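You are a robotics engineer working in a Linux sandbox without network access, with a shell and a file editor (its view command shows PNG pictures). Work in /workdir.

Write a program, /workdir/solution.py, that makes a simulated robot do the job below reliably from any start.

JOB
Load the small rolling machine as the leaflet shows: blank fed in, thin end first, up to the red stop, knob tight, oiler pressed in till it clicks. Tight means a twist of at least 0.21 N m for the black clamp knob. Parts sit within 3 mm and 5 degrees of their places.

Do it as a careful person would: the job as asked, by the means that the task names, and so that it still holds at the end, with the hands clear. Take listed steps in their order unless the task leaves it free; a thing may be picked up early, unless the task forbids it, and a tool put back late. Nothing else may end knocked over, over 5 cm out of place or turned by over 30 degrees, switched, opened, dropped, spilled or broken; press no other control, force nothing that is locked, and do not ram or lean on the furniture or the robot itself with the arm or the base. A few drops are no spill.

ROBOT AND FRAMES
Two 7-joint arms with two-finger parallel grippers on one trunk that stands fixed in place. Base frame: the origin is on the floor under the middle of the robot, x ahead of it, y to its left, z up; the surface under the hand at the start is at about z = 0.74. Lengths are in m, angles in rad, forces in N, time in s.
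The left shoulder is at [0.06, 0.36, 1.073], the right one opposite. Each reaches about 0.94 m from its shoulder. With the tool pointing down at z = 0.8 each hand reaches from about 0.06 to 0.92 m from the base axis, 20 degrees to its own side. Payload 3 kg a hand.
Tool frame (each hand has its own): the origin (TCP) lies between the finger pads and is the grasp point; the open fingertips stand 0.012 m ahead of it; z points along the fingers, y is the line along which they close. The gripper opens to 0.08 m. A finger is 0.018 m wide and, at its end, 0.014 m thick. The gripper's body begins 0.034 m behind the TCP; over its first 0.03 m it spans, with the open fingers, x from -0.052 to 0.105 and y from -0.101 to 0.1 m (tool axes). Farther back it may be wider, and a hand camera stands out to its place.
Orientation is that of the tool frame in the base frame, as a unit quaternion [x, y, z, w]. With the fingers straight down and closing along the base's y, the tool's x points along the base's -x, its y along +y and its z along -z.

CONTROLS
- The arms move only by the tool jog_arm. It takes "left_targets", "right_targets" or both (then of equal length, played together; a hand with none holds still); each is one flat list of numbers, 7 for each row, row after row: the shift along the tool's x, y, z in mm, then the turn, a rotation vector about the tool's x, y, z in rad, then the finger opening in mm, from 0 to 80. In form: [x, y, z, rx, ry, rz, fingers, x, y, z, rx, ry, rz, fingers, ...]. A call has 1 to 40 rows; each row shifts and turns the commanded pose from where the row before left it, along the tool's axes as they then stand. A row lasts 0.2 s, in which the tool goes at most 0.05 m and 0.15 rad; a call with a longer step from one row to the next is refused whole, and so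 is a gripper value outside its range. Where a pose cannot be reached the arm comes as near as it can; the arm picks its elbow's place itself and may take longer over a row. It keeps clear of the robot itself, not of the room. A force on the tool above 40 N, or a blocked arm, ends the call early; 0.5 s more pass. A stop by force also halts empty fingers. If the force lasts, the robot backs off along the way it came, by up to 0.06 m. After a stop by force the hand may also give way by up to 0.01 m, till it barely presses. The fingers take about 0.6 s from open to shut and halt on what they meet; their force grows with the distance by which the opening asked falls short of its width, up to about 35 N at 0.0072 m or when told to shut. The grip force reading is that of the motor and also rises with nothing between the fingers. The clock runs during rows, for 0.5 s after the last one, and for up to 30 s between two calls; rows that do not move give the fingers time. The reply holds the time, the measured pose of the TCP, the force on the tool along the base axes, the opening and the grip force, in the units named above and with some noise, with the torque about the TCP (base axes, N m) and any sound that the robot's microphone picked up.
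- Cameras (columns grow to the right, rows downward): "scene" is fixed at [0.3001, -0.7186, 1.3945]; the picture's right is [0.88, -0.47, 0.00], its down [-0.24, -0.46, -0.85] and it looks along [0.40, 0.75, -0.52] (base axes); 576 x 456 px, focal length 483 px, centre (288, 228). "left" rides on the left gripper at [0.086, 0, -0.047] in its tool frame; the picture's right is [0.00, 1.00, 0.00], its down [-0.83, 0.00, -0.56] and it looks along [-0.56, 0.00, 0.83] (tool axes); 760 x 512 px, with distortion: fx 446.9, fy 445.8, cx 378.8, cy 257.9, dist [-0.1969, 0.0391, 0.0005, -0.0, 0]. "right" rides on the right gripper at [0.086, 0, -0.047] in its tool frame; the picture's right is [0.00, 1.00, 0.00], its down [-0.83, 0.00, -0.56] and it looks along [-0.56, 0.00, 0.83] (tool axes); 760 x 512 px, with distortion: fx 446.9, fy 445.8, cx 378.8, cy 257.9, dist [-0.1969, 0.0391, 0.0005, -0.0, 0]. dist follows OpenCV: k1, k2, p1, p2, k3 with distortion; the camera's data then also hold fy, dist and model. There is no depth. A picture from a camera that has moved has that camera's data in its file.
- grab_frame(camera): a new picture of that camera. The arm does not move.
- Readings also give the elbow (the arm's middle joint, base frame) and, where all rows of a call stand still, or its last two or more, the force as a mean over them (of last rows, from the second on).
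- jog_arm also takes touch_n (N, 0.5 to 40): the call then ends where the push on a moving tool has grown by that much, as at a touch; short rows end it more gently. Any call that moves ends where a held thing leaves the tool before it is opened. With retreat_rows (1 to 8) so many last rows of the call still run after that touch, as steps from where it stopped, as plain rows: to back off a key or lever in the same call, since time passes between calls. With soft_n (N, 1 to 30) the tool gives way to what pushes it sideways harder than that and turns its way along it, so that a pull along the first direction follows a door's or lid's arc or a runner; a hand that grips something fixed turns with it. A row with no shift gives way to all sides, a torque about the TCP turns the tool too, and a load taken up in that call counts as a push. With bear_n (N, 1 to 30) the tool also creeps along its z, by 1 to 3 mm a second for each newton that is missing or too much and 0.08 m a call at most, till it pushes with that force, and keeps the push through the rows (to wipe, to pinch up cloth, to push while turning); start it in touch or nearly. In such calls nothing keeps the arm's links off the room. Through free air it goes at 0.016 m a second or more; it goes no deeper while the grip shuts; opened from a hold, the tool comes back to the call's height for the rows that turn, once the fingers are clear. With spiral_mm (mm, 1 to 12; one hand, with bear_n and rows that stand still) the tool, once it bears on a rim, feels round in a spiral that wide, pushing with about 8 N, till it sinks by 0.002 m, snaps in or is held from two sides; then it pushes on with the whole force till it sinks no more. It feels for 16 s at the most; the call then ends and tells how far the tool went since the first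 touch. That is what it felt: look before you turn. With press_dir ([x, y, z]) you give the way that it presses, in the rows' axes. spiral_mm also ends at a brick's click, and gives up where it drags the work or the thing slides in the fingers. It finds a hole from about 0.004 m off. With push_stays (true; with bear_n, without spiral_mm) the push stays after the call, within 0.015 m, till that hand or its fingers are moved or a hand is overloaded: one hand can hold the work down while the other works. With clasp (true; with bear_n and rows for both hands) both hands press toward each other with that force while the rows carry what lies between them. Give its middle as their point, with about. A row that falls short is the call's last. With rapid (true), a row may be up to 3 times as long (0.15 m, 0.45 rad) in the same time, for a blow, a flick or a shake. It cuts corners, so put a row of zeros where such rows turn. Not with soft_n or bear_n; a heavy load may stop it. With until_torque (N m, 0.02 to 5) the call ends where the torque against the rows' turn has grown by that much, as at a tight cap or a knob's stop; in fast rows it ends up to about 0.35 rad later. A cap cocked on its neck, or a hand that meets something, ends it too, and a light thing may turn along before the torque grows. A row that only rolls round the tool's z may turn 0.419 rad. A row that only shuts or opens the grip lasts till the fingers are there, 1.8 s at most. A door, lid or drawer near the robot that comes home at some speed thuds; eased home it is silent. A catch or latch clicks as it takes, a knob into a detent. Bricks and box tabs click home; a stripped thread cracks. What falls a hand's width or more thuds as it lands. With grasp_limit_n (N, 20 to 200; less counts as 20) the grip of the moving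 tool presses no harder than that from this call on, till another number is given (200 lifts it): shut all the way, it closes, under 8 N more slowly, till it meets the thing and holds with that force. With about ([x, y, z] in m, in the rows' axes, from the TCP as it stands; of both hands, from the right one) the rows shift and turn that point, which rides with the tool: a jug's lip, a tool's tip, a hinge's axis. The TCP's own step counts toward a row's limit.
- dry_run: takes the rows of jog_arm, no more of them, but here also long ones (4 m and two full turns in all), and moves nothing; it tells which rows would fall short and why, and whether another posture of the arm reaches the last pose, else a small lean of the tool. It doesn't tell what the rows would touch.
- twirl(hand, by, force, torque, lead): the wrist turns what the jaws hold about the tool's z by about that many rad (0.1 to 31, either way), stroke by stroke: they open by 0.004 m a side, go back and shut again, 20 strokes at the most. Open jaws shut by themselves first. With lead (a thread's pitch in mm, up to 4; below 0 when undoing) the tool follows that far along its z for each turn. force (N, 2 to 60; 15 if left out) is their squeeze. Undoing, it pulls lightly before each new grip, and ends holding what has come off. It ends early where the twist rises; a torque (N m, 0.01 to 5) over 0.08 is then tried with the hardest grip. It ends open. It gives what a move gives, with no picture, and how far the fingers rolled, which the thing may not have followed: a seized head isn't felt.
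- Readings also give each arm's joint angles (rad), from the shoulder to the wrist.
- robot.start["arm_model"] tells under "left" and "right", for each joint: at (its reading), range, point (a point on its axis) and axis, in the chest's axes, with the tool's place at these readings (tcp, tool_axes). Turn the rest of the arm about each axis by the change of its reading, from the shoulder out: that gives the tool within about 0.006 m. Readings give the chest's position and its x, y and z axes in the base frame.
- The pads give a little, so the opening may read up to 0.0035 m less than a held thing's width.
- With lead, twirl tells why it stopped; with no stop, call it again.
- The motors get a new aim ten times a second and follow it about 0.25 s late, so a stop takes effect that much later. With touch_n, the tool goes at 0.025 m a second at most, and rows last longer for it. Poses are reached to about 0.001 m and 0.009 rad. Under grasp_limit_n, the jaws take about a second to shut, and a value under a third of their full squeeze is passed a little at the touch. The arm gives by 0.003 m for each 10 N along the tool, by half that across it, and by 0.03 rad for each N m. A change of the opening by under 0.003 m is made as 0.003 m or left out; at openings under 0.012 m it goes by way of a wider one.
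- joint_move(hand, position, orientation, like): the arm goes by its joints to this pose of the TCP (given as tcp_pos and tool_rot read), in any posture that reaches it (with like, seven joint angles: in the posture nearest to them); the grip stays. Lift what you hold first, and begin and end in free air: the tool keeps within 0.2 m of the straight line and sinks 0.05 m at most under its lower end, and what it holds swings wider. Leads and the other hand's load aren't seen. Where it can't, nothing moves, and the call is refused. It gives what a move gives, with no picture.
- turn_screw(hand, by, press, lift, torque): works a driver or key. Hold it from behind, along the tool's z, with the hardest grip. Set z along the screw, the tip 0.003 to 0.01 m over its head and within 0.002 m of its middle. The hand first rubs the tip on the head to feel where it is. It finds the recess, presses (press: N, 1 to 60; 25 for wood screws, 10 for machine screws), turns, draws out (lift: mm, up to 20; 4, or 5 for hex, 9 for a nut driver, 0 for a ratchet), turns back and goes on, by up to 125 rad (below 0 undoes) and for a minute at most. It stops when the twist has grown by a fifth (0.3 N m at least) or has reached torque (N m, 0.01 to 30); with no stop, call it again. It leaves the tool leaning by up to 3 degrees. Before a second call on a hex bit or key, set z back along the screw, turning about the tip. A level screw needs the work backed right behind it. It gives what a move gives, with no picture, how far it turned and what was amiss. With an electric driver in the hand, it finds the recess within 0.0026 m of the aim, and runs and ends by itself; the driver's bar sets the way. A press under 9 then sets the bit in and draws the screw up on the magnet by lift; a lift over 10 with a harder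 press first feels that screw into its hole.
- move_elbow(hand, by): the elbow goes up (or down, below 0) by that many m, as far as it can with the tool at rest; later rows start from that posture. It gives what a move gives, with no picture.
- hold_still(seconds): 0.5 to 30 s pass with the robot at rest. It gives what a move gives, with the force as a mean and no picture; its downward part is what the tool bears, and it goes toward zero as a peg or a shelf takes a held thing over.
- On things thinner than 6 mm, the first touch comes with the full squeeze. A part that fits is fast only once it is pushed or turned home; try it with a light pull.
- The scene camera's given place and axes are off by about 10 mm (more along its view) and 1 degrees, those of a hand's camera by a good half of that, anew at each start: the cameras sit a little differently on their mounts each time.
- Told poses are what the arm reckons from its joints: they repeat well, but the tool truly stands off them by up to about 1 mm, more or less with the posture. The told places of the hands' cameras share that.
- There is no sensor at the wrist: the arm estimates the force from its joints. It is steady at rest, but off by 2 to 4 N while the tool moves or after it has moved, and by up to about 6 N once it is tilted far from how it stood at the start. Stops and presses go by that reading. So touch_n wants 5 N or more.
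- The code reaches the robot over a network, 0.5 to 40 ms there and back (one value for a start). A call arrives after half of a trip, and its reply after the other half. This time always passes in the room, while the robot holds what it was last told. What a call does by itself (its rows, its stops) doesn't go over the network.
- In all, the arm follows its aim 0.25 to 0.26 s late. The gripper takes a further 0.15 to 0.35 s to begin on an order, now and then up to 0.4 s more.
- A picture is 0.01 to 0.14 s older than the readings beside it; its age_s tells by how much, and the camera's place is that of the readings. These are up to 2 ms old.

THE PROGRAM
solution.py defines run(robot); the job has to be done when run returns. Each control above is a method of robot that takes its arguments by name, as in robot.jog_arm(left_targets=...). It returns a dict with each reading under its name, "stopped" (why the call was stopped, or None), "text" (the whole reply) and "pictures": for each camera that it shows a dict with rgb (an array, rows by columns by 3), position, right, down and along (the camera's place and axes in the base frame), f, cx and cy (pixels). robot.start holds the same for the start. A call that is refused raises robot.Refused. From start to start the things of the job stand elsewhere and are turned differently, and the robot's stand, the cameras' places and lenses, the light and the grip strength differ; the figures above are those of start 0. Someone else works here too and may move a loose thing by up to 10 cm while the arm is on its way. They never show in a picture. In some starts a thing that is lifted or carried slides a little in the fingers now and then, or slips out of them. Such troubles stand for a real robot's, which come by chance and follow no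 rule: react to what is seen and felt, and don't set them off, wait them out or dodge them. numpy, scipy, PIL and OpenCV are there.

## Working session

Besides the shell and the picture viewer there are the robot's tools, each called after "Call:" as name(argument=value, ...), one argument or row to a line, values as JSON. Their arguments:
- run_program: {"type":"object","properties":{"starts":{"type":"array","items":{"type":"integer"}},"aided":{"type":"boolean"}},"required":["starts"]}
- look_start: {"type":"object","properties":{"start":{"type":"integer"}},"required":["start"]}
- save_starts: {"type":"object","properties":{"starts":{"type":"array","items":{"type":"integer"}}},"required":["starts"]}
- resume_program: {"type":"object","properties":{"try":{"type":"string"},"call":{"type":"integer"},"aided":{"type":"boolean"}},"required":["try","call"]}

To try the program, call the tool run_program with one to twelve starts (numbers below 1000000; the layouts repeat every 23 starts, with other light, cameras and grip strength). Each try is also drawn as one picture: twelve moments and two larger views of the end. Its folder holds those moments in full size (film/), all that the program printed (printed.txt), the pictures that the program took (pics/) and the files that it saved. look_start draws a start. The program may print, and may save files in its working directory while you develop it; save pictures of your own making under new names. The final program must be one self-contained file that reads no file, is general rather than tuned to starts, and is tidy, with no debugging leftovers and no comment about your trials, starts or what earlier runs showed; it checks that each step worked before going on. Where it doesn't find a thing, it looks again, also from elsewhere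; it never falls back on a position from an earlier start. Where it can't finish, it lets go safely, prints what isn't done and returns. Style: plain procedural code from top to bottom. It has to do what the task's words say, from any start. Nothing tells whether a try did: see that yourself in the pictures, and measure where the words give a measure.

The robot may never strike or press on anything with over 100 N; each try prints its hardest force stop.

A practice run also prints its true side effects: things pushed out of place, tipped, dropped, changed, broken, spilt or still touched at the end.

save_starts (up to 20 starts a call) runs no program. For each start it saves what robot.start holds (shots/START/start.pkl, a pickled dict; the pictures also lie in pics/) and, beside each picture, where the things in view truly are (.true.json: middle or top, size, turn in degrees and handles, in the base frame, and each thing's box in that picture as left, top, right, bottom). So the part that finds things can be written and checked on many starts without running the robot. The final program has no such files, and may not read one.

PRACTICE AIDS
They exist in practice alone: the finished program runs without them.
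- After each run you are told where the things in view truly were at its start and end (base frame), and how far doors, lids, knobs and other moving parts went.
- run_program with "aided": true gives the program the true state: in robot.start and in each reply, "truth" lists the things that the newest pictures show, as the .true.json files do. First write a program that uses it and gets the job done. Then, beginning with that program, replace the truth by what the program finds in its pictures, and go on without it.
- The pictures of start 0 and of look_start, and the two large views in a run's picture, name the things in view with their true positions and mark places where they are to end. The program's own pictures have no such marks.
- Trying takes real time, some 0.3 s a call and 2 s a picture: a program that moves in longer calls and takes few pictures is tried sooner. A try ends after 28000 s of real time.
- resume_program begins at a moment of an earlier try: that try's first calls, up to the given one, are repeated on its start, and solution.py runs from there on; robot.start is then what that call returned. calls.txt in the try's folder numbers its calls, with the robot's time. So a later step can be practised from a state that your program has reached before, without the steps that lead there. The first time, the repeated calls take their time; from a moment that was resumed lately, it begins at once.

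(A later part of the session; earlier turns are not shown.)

```bash
cd /workdir && cat src/10_geom.py src/20_models.py src/40_room.py
```

```text
from itertools import cycle, product

import cv2
import numpy as np
from scipy import ndimage
from scipy.spatial import ConvexHull
from scipy.spatial.transform import Rotation

# ---------------------------------------------------------------- poses (4 x 4, lengths in mm)

EX, EY, EZ = np.eye(3)


def unit(v):
    return np.asarray(v, float) / np.linalg.norm(v)


def frame(place=(0, 0, 0), axes=np.eye(3)):
    pose = np.eye(4)
    pose[:3, :3], pose[:3, 3] = axes, place
    return pose


def shift(x, y, z):
    return frame((x, y, z))


def rot(vector):
    return cv2.Rodrigues(np.asarray(vector, float).copy())[0]


def rotvec(axes):
    return Rotation.from_matrix(axes[:3, :3]).as_rotvec()


def turn(axis, degrees):
    return frame(axes=rot(unit(axis) * np.radians(degrees)))


def inv(pose):
    return frame(-pose[:3, :3].T @ pose[:3, 3], pose[:3, :3].T)


def carry(pose, points):
    return np.asarray(points, float) @ pose[:3, :3].T + pose[:3, 3]


def nudged(pose, step):
    """The pose after a shift and a turn (six numbers) in its own axes."""
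    return pose @ frame(step[:3], rot(step[3:]))


def raised(pose, by):
    return shift(0, 0, by) @ pose


def spun(pose, centre, angles):
    """The pose turned by each of these angles about the vertical through the centre."""
    return np.array([frame(centre) @ turn(EZ, angle) @ frame(-centre) @ pose for angle in angles])


def angle_between(a, b):
    return np.degrees(np.arccos(np.clip(unit(a) @ unit(b), -1, 1)))


def upright(pose, own_axis, direction):
    """The pose turned about its origin, by the least angle, till its own axis has that direction."""
    now = pose[:3, :3] @ own_axis
    axis = np.cross(now, direction)
    if np.linalg.norm(axis) < 1e-9:
        return pose.copy()
    return frame(pose[:3, 3], turn(axis, angle_between(now, direction))[:3, :3] @ pose[:3, :3])


# ---------------------------------------------------------------- shapes made of convex solids

def solid(corners, fitted=True):
    """A convex solid. The edges of a fitted one are looked for in the pictures."""
    corners = np.asarray(corners, float)
    hull = ConvexHull(corners)
    edges = []
    for i, triangle in enumerate(hull.simplices):
        for k, j in enumerate(hull.neighbors[i]):
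            a, b = hull.equations[i, :3], hull.equations[j, :3]
            if fitted and j > i and a @ b < 0.99999:
                edges.append((*corners[np.delete(triangle, k)], a, b))
    first = np.unique(hull.equations.round(4) + 0.0, axis=0, return_index=True)[1]
    return {"corners": corners, "planes": hull.equations[first], "edges": edges,
            "triangles": corners[hull.simplices], "middle": corners.mean(0), "clear": False, "dull": False,
            "radius": np.linalg.norm(corners - corners.mean(0), axis=1).max() + 2}


def dull(part):
    """A solid whose faces look alike, so that only its outline shows."""
    return {**part, "dull": True}


def block(x0, x1, y0, y1, z0, z1, fitted=True):
    return solid([(x, y, z) for x in (x0, x1) for y in (y0, y1) for z in (z0, z1)], fitted)


def prism(outline, y0, y1, fitted=True):
    """An outline in x and z, drawn out along y."""
    return solid([(x, y, z) for x, z in outline for y in (y0, y1)], fitted)


def ring(centre, axis, radius, count=24):
    u = unit(np.cross(axis, EX if abs(axis[0]) < 0.9 else EY))
    angles = np.arange(count) * 2 * np.pi / count
    return centre + radius * (np.outer(np.cos(angles), u) + np.outer(np.sin(angles), np.cross(axis, u)))


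def lathe(origin, axis, profile, fitted=True, count=24):
    """A turned solid; the profile lists (distance along the axis, radius)."""
    return solid(np.vstack([ring(np.add(origin, axis * s), axis, r, count) for s, r in profile]), fitted)


def vee(x, half, notch, apex, y0, y1, z0, z1, fitted=True):
    """The two halves of a block with a V notch along y."""
    return [prism([(x, z0), (x + s * half, z0), (x + s * half, z1), (x + s * notch, z1), (x, apex)], y0, y1, fitted)
            for s in (-1, 1)]


def mark(points, normal):
    """A closed line on a face: the rim of a pocket, a hole or a screw head."""
    points = np.asarray(points, float)
    return [(a, b, normal, normal) for a, b in zip(points, np.roll(points, -1, 0))]


def pocket(x, y, z, dx, dy):
    return mark([(x + a * dx / 2, y + b * dy / 2, z) for a, b in ((-1, -1), (1, -1), (1, 1), (-1, 1))], EZ)


def hole(centre, axis, radius):
    return mark(ring(np.array(centre, float), axis, radius, 16), axis)


def depth_in(model, points):
    """How deep each point lies in the model's solids; below 0 outside them."""
    over = points @ model["planes"][:, :3].T + model["planes"][:, 3]
    return -np.maximum.reduceat(over, model["firsts"], axis=1).min(1)


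def make_model(solids, marks=(), spacing=2.0):
    """Gathers solids into one rigid thing, with points spread along its edges and over its faces."""
    model = {"solids": solids, "planes": np.vstack([s["planes"] for s in solids]),
             "firsts": np.cumsum([0] + [len(s["planes"]) for s in solids[:-1]]),
             "corners": np.vstack([s["corners"] for s in solids]), "slack": 0.4}
    low, high = model["corners"].min(0), model["corners"].max(0)
    model["middle"], model["radius"] = (low + high) / 2, np.linalg.norm(high - low) / 2
    rows = [np.zeros((0, 13))]
    for source, edges in enumerate([s["edges"] for s in solids] + list(marks)):
        for a, b, n1, n2 in edges:
            count = max(1, round(np.linalg.norm(b - a) / spacing))
            at = a + np.outer((np.arange(count) + 0.5) / count, b - a)
            rows.append(np.hstack([at, np.tile([*unit(b - a), *n1, *n2, source], (count, 1))]))
    rows = np.vstack(rows)
    at, n1, n2 = rows[:, :3], rows[:, 6:9], rows[:, 9:12]
    cosine = (n1 * n2).sum(1, keepdims=True)
    bend = np.maximum(np.sqrt(np.maximum(1 - cosine ** 2, 0)), 1e-6)
    keep = depth_in(model, at) < 0.2
    for a, b in ((n1, n2), (n2, n1)):
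        beyond = at + 0.4 * (b - a * cosine) / bend
        flush = (depth_in(model, beyond - 0.05 * a) > 0) & (depth_in(model, beyond + 0.05 * a) < 0)
        keep &= ~flush | (bend[:, 0] < 0.01)
    rows = rows[keep]
    outline_only = np.isin(rows[:, 12], [i for i, part in enumerate(solids) if part["dull"]])
    model.update(at=rows[:, :3], way=rows[:, 3:6], n1=rows[:, 6:9], n2=rows[:, 9:12], source=rows[:, 12],
                 sharp=((cosine[:, 0] < 0.85) | (bend[:, 0] < 0.01))[keep] & ~outline_only)
    return model


def skin(solids, spacing):
    """Points spread over the faces of some solids."""
    points = []
    for a, b, c in np.vstack([s["triangles"] for s in solids]):
        n = int(np.ceil(max(np.linalg.norm(b - a), np.linalg.norm(c - a), np.linalg.norm(c - b)) / spacing * 1.5))
        u, v = np.nonzero(np.add.outer(np.arange(n + 1), np.arange(n + 1)) <= n)
        points.append(a + np.outer(u / n, b - a) + np.outer(v / n, c - a))
    points = np.vstack(points)
    return points[np.unique(np.round(points / spacing), axis=0, return_index=True)[1]]


def hidden_by(model, pose, points, eye):
    """Which points the model hides from the eye."""
    back = inv(pose)
    points, eye = carry(back, points), carry(back, eye)
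    rays = points - eye
    length = np.linalg.norm(rays, axis=1)
    hidden = np.zeros(len(points), bool)
    for part in model["solids"]:
        to_middle = part["middle"] - eye
        along = rays @ to_middle / length
        near = np.nonzero((to_middle @ to_middle - along ** 2 < part["radius"] ** 2) & ~hidden
                          & (along - part["radius"] < length))[0]
        if len(near) and not part["clear"]:
            rate = rays[near] @ part["planes"][:, :3].T
            rate[np.abs(rate) < 1e-9] = 1e-9
            meet = -(part["planes"][:, :3] @ eye + part["planes"][:, 3] + model["slack"]) / rate
            enter = np.where(rate < 0, meet, 0).max(1)
            hidden[near] = np.maximum(enter, 0) < np.where(rate > 0, meet, 1).min(1).clip(max=1)
    return hidden


# ---------------------------------------------------------------- the things of the job
# The machine's frame lies on the bench top; its y is the way in which the blank is fed.

AXIS_Z, FLOOR_Z = 70.0, 16.0          # heights of the feed axis and of all pockets' floors
RAIL_Z, PLATE_Z = 22.0, 28.0
REST_YS = (-102.0, -198.0)
STUD = np.array([23.0, -258.0, 92.0])
SOCKET = np.array([0.0, -7.0, 109.4])
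STOP_Y, GUARD_Y, HOLDER_Y, PUSHER_X = 88.0, 44.0, -20.0, 11.0

MACHINE = make_model([
    block(-35, 48, -301, -22, 0, FLOOR_Z, False),
    block(-33.5, 47.1, -300.1, -23, FLOOR_Z, RAIL_Z, False),
    block(-98, 98, -22, 210, 0, FLOOR_Z, False),
    block(-96, 96, -23.8, 115.8, FLOOR_Z, PLATE_Z),
    block(-90, 90, 118, 208, FLOOR_Z, 118, False),
    dull(block(-93.7, 93.2, 115, 209.3, 117.6, 122.6)),
    block(-26, 26, HOLDER_Y, 6.1, PLATE_Z, 100.2),
    lathe(SOCKET, EZ, [(-9.2, 8), (0, 8)]),
    lathe(STUD, EZ, [(-76, 3.9), (0, 3.9)]),
    *[lathe((x, 0, AXIS_Z), EY, profile, False, 12) for x in (-42, 42)
      for profile in ([(25, 37), (65, 37)], [(65, 10), (110, 10)], [(109, 19), (118, 19)], [(17, 16), (25, 16)])],
    dull(block(-122, -78, -370.3, -70, 0.4, 4)),
    *vee(-100, 17, 13, 16, -143, -127, 4, 29, False), *vee(-100, 17, 13, 16, -313, -297, 4, 29, False),
    dull(block(-181.1, -128.9, 16.2, 128.1, 0.4, 4)),
    lathe((-155, 38, 0), EZ, [(4, 10.6), (15.5, 10.6)]),
    *vee(-155, 22, 18, 8, 100, 123, 4, 26, False),
], [
    mark([(-33.5, -24, RAIL_Z), (-33.5, -300.1, RAIL_Z), (47.1, -300.1, RAIL_Z), (47.1, -24, RAIL_Z)], EZ)[:3],
    *[pocket(0, y, RAIL_Z, 40.8, 24.8) for y in REST_YS], pocket(PUSHER_X, STUD[1], RAIL_Z, 50.8, 36.8),
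    pocket(0, STOP_Y, PLATE_Z, 20.8, 20.8), *[pocket(x, GUARD_Y, PLATE_Z, 5.9, 57.4) for x in (-86.5, 86.5)],
    hole(SOCKET, EZ, 4.4), hole((0, HOLDER_Y, AXIS_Z), -EY, 14.5),
    *[hole((x, y, PLATE_Z + 0.3), EZ, 4.5) for x in (-84, 84) for y in (-10, 102)],
], 3.0)


# Each part's z is its axis or its upright; standing parts have their origin under the foot.
def turned(*profiles):
    return [lathe((0, 0, 0), EZ, profile) for profile in profiles]


def footed(outline, half, chamfer):
    """A prism along y whose foot is chamfered; the outline lists (x, z), and x = 0 is a cut through the part."""
    foot = [(x - np.sign(x) * chamfer, side * (half - chamfer), 0) for x, z in outline if z == 0 for side in (-1, 1)]
    return solid(foot + [(x, side * half, max(z, chamfer)) for x, z in outline for side in (-1, 1)])


def lobes(profile):
    """A grip with six lobes, as three pairs; the profile lists (height, mean radius)."""
    angles = np.array([-38, -30, -15, -7.5, 0, 7.5, 15, 30, 38])
    bulge = np.where(np.abs(angles) > 30, 0.85, 1 + 0.077 * np.cos(np.radians(6 * angles)))
    return [solid([turn(EZ, a + pair + side)[:3, 0] * radius * b + EZ * z
                   for z, radius in profile for a, b in zip(angles, bulge) for side in (0, 180)]) for pair in (0, 60, 120)]


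MODELS = {
    "rest": make_model([footed([(0, 0), (s * 20, 0), (s * 20, 57), (s * 13.3, 57), (0, 43.9)], 11.95, 1.3) for s in (-1, 1)]),
    "stop": make_model([footed([(-9.8, 0), (9.8, 0), (9.8, 88), (-9.8, 88)], 9.8, 2)]
                       + turned([(88, 9), (92, 13), (109.9, 13), (112, 11.1)])),
    "bush": make_model(turned([(-12, 16.9), (0, 16.9)], [(0, 13), (24.7, 13), (26.2, 11.5)]), [hole((0, 0, -12), -EZ, 11.5)]),
    "blank": make_model(turned([(-150, 6), (-149, 7.05), (-100, 7.05)], *[[(z, 7.05), (z + 45, 7.05)] for z in range(-100, 80, 45)],
                               [(80, 7.05), (126.1, 7.05), (130, 4.4)], [(130, 4.4), (149.1, 4.4), (150, 3.5)])),
    "pusher": make_model([footed([(-25.1, 0), (25.1, 0), (25.1, 68), (-25.1, 68)], 18.05, 1.3),
                          lathe((-11, 0, 54), EY, [(18, 7), (31.1, 7), (34.8, 5.1)])], [hole((12, 0, 68), EZ, 4.8)]),
    "knob": make_model(turned([(0, 8.9), (10, 8.9)]) + lobes([(10, 15.85), (20.8, 15.85), (24, 13.1)])),
    "oiler": make_model(turned([(0, 2.9), (0.8, 3.7), (9.1, 3.7)], [(9.1, 8), (14.2, 8)], [(14.2, 8), (17.1, 12), (20.2, 12)],
                               [(20.2, 11.85), (40.3, 11.85)], [(40.3, 12), (43.4, 12), (46, 4)])),
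    "guard": make_model([dull(block(-89.4, 89.4, s * 24.2, s * 27.9, 102, 103.75)) for s in (-1, 1)]
                        + turned([(102, 6.9), (109, 6.9)], [(109, 6.9), (111.8, 11.9), (123.9, 11.9), (126, 10.1)])
                        + [{**dull(pane), "clear": True} for pane in (block(-89.2, -84.25, -27.45, 27.45, 0, 101.7),
                                                                      block(84.25, 89.2, -27.45, 27.45, 0, 101.7),
                                                                      block(-89, 89, -27.4, 27.4, 97.5, 101.7, False))]),
}

# On the bench the blank's flanks mirror the wood, and only this core stands out, by its tint.
BLANK_CORE = make_model(turned([(-150, 6.2), (127, 6.2), (130, 3.9)], [(130, 3.9), (150, 3.9)]))

# Each part's colour, with the solids that have it, and into how many like sectors it falls about its z.
PAINT = {"rest": ("green", [0, 1]), "stop": ("red", [0, 1]), "bush": ("gold", [0, 1]), "blank": ("grey", range(7)),
         "pusher": ("blue", [0]), "knob": ("black", [1, 2, 3]), "oiler": ("gold", [0, 1, 2, 3, 4]), "guard": ("gold", [0, 1, 3])}
SECTORS = {"rest": 2, "stop": 4, "bush": 36, "blank": 36, "pusher": 1, "knob": 6, "oiler": 36, "guard": 2}

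# The ways in which each part can lie, as turns from its upright; the first is how it is laid out.
STANCES = {"rest": [(EX, 0), (EX, 90), (EY, 90), (EX, 180)], "stop": [(EX, 0), (EX, 88), (EX, 180)],
           "bush": [(EX, 99), (EX, 0), (EX, 180)], "blank": [(EX, 90)],
           "pusher": [(EX, 0), (EX, 90), (EY, 90), (EY, -90), (EX, 180), (EX, -65)],
           "knob": [(EX, 0), (EX, 180), (EX, 52), (EX, 90)], "oiler": [(EX, 90), (EX, 180)], "guard": [(EX, 0), (EX, 90)]}

# The ways in which it may be put down: those that are steady, and some from which it tips into a steady one.
PUT_DOWN = {**STANCES, "pusher": STANCES["pusher"][:5], "oiler": STANCES["oiler"][:1],
            "bush": STANCES["bush"] + [(EX, 82)], "knob": STANCES["knob"] + [(EX, 102)]}

# Where each part belongs, in the machine's frame and in the leaflet's order.
PLACES = {"front rest": shift(0, REST_YS[0], FLOOR_Z), "rear rest": shift(0, REST_YS[1], FLOOR_Z),
          "stop": shift(0, STOP_Y, FLOOR_Z), "bush": shift(0, HOLDER_Y, AXIS_Z) @ turn(EX, -90),
          "blank": shift(0, STOP_Y - 160, AXIS_Z) @ turn(EX, -90), "pusher": shift(PUSHER_X, STUD[1], FLOOR_Z),
          "knob": shift(*STUD[:2], FLOOR_Z + 68), "oiler": shift(*(SOCKET - 9 * EZ)), "guard": shift(0, GUARD_Y, FLOOR_Z)}

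LEAFLET = make_model([prism([(0, 0), (0, 3), (189, 265), (193, 265), (193, 0)], -210, 210)], spacing=5.0)

# The hand in the tool's frame, and one finger with its pad on the plane y = 0.
HAND = make_model([
    solid([(x * a, y * b, z) for a in (-1, 1) for b in (-1, 1)
           for x, y, z in ((17, 95, -34), (20, 101, -42), (21, 102, -100), (32, 32, -98), (16, 100, -126))], False),
    block(-52, -20, -17, 17, -83, -45, False),
    prism([(74, -56), (94, -44), (107, -66), (88, -80)], -14, 14, False),
    prism([(86, -58), (90, -70), (28, -100), (24, -88)], -6, 6, False),
    lathe((0, 0, 0), EZ, [(-150, 48), (-106, 48)], False, 12),
    block(-30, 30, -90, 90, -152, -106, False),
])
FINGER = make_model([
    block(-9, 9, 0, 14, -6, 12, False),
    solid([(x * a, y, z) for a in (-1, 1)
           for x, y, z in ((9, 0, -6), (9, 14, 0), (10.5, 8, -22), (10.5, 26, -20), (10.5, 8, -34), (10.5, 26.5, -34))], False),
])
FINGER["slack"] = -1.5


# The sharp edges of each finger's black pad, on the side that the camera sees.
PAD_EDGES = [((8.65, 9.5, -4), (8.65, 9.5, 7)), ((-6, 7.8, -6.35), (6, 7.8, -6.35)),
             ((8.55, 3, 9.8), (8.55, 7, 9.8)), ((-8.8, 3, -5.6), (-8.8, 7, -5.6))]
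PADS = [make_model([block(-1, 1, 4, 5, 0, 1, False)],
                   [[(*np.multiply(edge, (side, 1, 1)), *[unit((side, 0, -1))] * 2) for edge in PAD_EDGES]], 1.0)
        for side in (1, -1)]

# ---------------------------------------------------------------- what is known of the room

SCENE = {"bench": 740.0, "top": None, "machine": None, "leaflet": None, "ground": None}
PARTS = {}                            # the pose of each loose part, by its name
LAST_SEEN = {}                        # for a part that has gone missing, where it last was
DONE = []                             # the parts that are fitted
HELD = {}                             # for a hand that holds a part: its name and its pose in the tool's frame
OUTLINES = {}                         # for such a hand: the part's edges as its camera has traced them
MAP_CORNER, MAP_SIZE = np.array([400.0, -800.0]), (800, 1500)
GAPS = np.array([1, 2, 3, 5, 8, 12, 20])
TRAVEL_Z = 140.0                      # an empty hand travels this high, above any loose part
CARRY_GAP = 20.0                      # a load goes only this far above what is under it, so that it cannot fall far


def kind(name):
    return name.split()[-1]


def model_of(name):
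    return MODELS[kind(name)]


def loose_parts():
    return [name for name in PARTS if name not in DONE]


def surroundings(*left_out):
    """The things that may hide something or stand in the way, each as its model and its pose."""
    fixed = [(m, SCENE[key]) for m, key in ((MACHINE, "machine"), (LEAFLET, "leaflet")) if SCENE[key] is not None]
    return fixed + [(model_of(name), pose) for name, pose in PARTS.items() if name not in left_out]


def height_map(things):
    """For each mm of the bench, how high these things stand on it."""
    heights = np.zeros(MAP_SIZE, np.float32)
    for model, pose in things:
        for part in model["solids"]:
            corners = carry(pose, part["corners"]) - (*MAP_CORNER, SCENE["bench"])
            low = np.floor(corners[:, :2].min(0)).astype(int).clip(0, MAP_SIZE)
            high = (np.ceil(corners[:, :2].max(0)).astype(int) + 1).clip(0, MAP_SIZE)
            x, y = np.ogrid[low[0]:high[0], low[1]:high[1]]
            top = np.full(high - low, np.inf)
            for a, b, c, d in ConvexHull(corners).equations:
                if c > 1e-3:
                    top = np.minimum(top, (0.3 * np.hypot(a, b) - d - a * x - b * y) / c)
            for a, b, d in ConvexHull(corners[:, :2]).equations:
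                top[a * x + b * y + d > 0.3] = 0
            patch = heights[low[0]:high[0], low[1]:high[1]]
            patch[:] = np.maximum(patch, top)
    return heights


def widened(heights, gap):
    return cv2.dilate(heights, cv2.getStructuringElement(cv2.MORPH_ELLIPSE, (2 * gap + 1,) * 2))


def obstacle_map(things):
    """The height map, widened by each of the gaps."""
    layers = [height_map(things)]
    for step in np.diff(np.r_[0, GAPS]):
        layers.append(widened(layers[-1], int(step)))
    return np.array(layers[1:])


def height_at(heights, points):
    row, column = ((points[..., k] + (0.5 - MAP_CORNER[k])).astype(np.int32).clip(0, MAP_SIZE[k] - 1) for k in (0, 1))
    return heights.reshape(*heights.shape[:-2], -1).take(row * MAP_SIZE[1] + column, -1) + np.float32(SCENE["bench"])


def carry_all(poses, points):
    return points @ poses[:, :3, :3].transpose(0, 2, 1) + poses[:, None, :3, 3]


def gap_of(obstacles, points, headroom):
    """For each set of points, the widest of the gaps that they keep; headroom is the share of it kept from above."""
    spare = (points[..., 2].astype(np.float32) - height_at(obstacles, points)).min(-1).T
    return np.where(spare >= np.maximum(GAPS * headroom, 0.8), GAPS, 0).max(-1)


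# ---------------------------------------------------------------- what the arms can reach

SHOULDER = {}
ROLL_MIDDLE, ROLL_SWING = {"left": 45.0, "right": -45.0}, 164.0
UPPER_ARM, FOREARM, WRIST_OFFSET, WRIST_BACK = 326.6, 392.8, 88.0, 207.0
DOWN = np.diag([-1.0, 1.0, -1.0, 1.0])
HAND_SKIN, FINGER_SKIN = skin(HAND["solids"], 9.0), skin(FINGER["solids"], 4.0)
HAND_SKIN = HAND_SKIN[depth_in(HAND, HAND_SKIN) < 1]
WRIST_SKIN = np.vstack([ring(-EZ * 66 * np.cos(a), EZ, 66 * np.sin(a), n) for a, n in ((0, 1), (0.5, 8), (1, 14), (1.5, 18))])


def posture(hand, tools):
    """For each tool pose: the reach to spare, the wrist's roll and its bend to spare, and its two joints."""
    z = tools[:, :3, 2]
    back = tools[:, :3, 3] - WRIST_BACK * z
    along = ((back - SHOULDER[hand]) * z).sum(1)
    across = back - SHOULDER[hand] - along[:, None] * z
    radius = np.linalg.norm(across, axis=1)
    out = across / radius[:, None]
    stretch = np.hypot(along, radius - WRIST_OFFSET)
    roll = np.degrees(np.arctan2((out * tools[:, :3, 1]).sum(1), -(out * tools[:, :3, 0]).sum(1)))
    corner = np.arccos(((FOREARM ** 2 + stretch ** 2 - UPPER_ARM ** 2) / (2 * FOREARM * stretch)).clip(-1, 1))
    return {"stretch": stretch, "reach": np.minimum(UPPER_ARM + FOREARM - stretch, stretch - 220),
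            "roll": (roll - ROLL_MIDDLE[hand] + 180) % 360 - 180,
            "bend": np.degrees(np.arctan2(radius - WRIST_OFFSET, along) - corner) + 21,
            "joints": np.stack([back, back - WRIST_OFFSET * out], 1)}


def strain(hand, tools):
    """A cost for each tool pose that grows toward the arm's limits and is endless beyond them."""
    arm = posture(hand, tools)
    spare = np.array([arm["reach"] - 4, ROLL_SWING - 14 - np.abs(arm["roll"]), arm["bend"] - 4])
    cost = (3 * np.exp(-spare.clip(0) / np.array([[14], [14], [8]]))).sum(0)
    return np.where((spare > 0).all(0), cost, np.inf)


def finger_points(opening):
    one = FINGER_SKIN + EY * opening / 2
    return np.vstack([one, one * (1, -1, 1)])


def body_points(hand, tools):
    wrist = posture(hand, tools)["joints"][:, :, None] + WRIST_SKIN
    return np.concatenate([carry_all(tools, HAND_SKIN), wrist.reshape(len(tools), 2 * len(WRIST_SKIN), 3)], 1)


def lean_and_yaw(tool):
    """A tool's turn, split into a turn about the vertical and then a lean."""
    level = upright(tool, EZ, -EZ)[:3, :3]
    return rotvec(tool[:3, :3] @ level.T), np.arctan2(-level[0, 1], level[1, 1])


def sweep(hand, start, end):
    """Poses, three to a row, along the straight way between two; the hand turns the way round that its wrist allows."""
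    (lean0, yaw0), (lean1, yaw1) = lean_and_yaw(start), lean_and_yaw(end)
    ways = []
    for swing in (yaw1 - yaw0 + np.pi) % (2 * np.pi) - np.pi + np.array([0, -2 * np.pi, 2 * np.pi]):
        count = 3 * int(1 + max(np.linalg.norm(end[:3, 3] - start[:3, 3]) / 41, np.hypot(swing, np.linalg.norm(lean1 - lean0)) / 0.125))
        ways.append(np.array([frame(start[:3, 3] * (1 - s) + end[:3, 3] * s,
                                    rot(lean0 * (1 - s) + lean1 * s) @ rot(EZ * (yaw0 + swing * s)) @ DOWN[:3, :3])
                              for s in np.linspace(0, 1, count + 1)]))
        if np.abs(np.diff(posture(hand, ways[-1])["roll"])).max() < 180:
            return ways[-1]
    return ways[0]


def line(start, end, stride=42.0, swing=0.13):
    """Poses in even steps from one pose to another, without the first."""
    way, spin = end[:3, 3] - start[:3, 3], rotvec(end[:3, :3] @ start[:3, :3].T)
    count = int(max(np.linalg.norm(way) / stride, np.linalg.norm(spin) / swing)) + 1
    return [frame(start[:3, 3] + way * s, rot(spin * s) @ start[:3, :3]) for s in np.arange(1, count + 1) / count]
```

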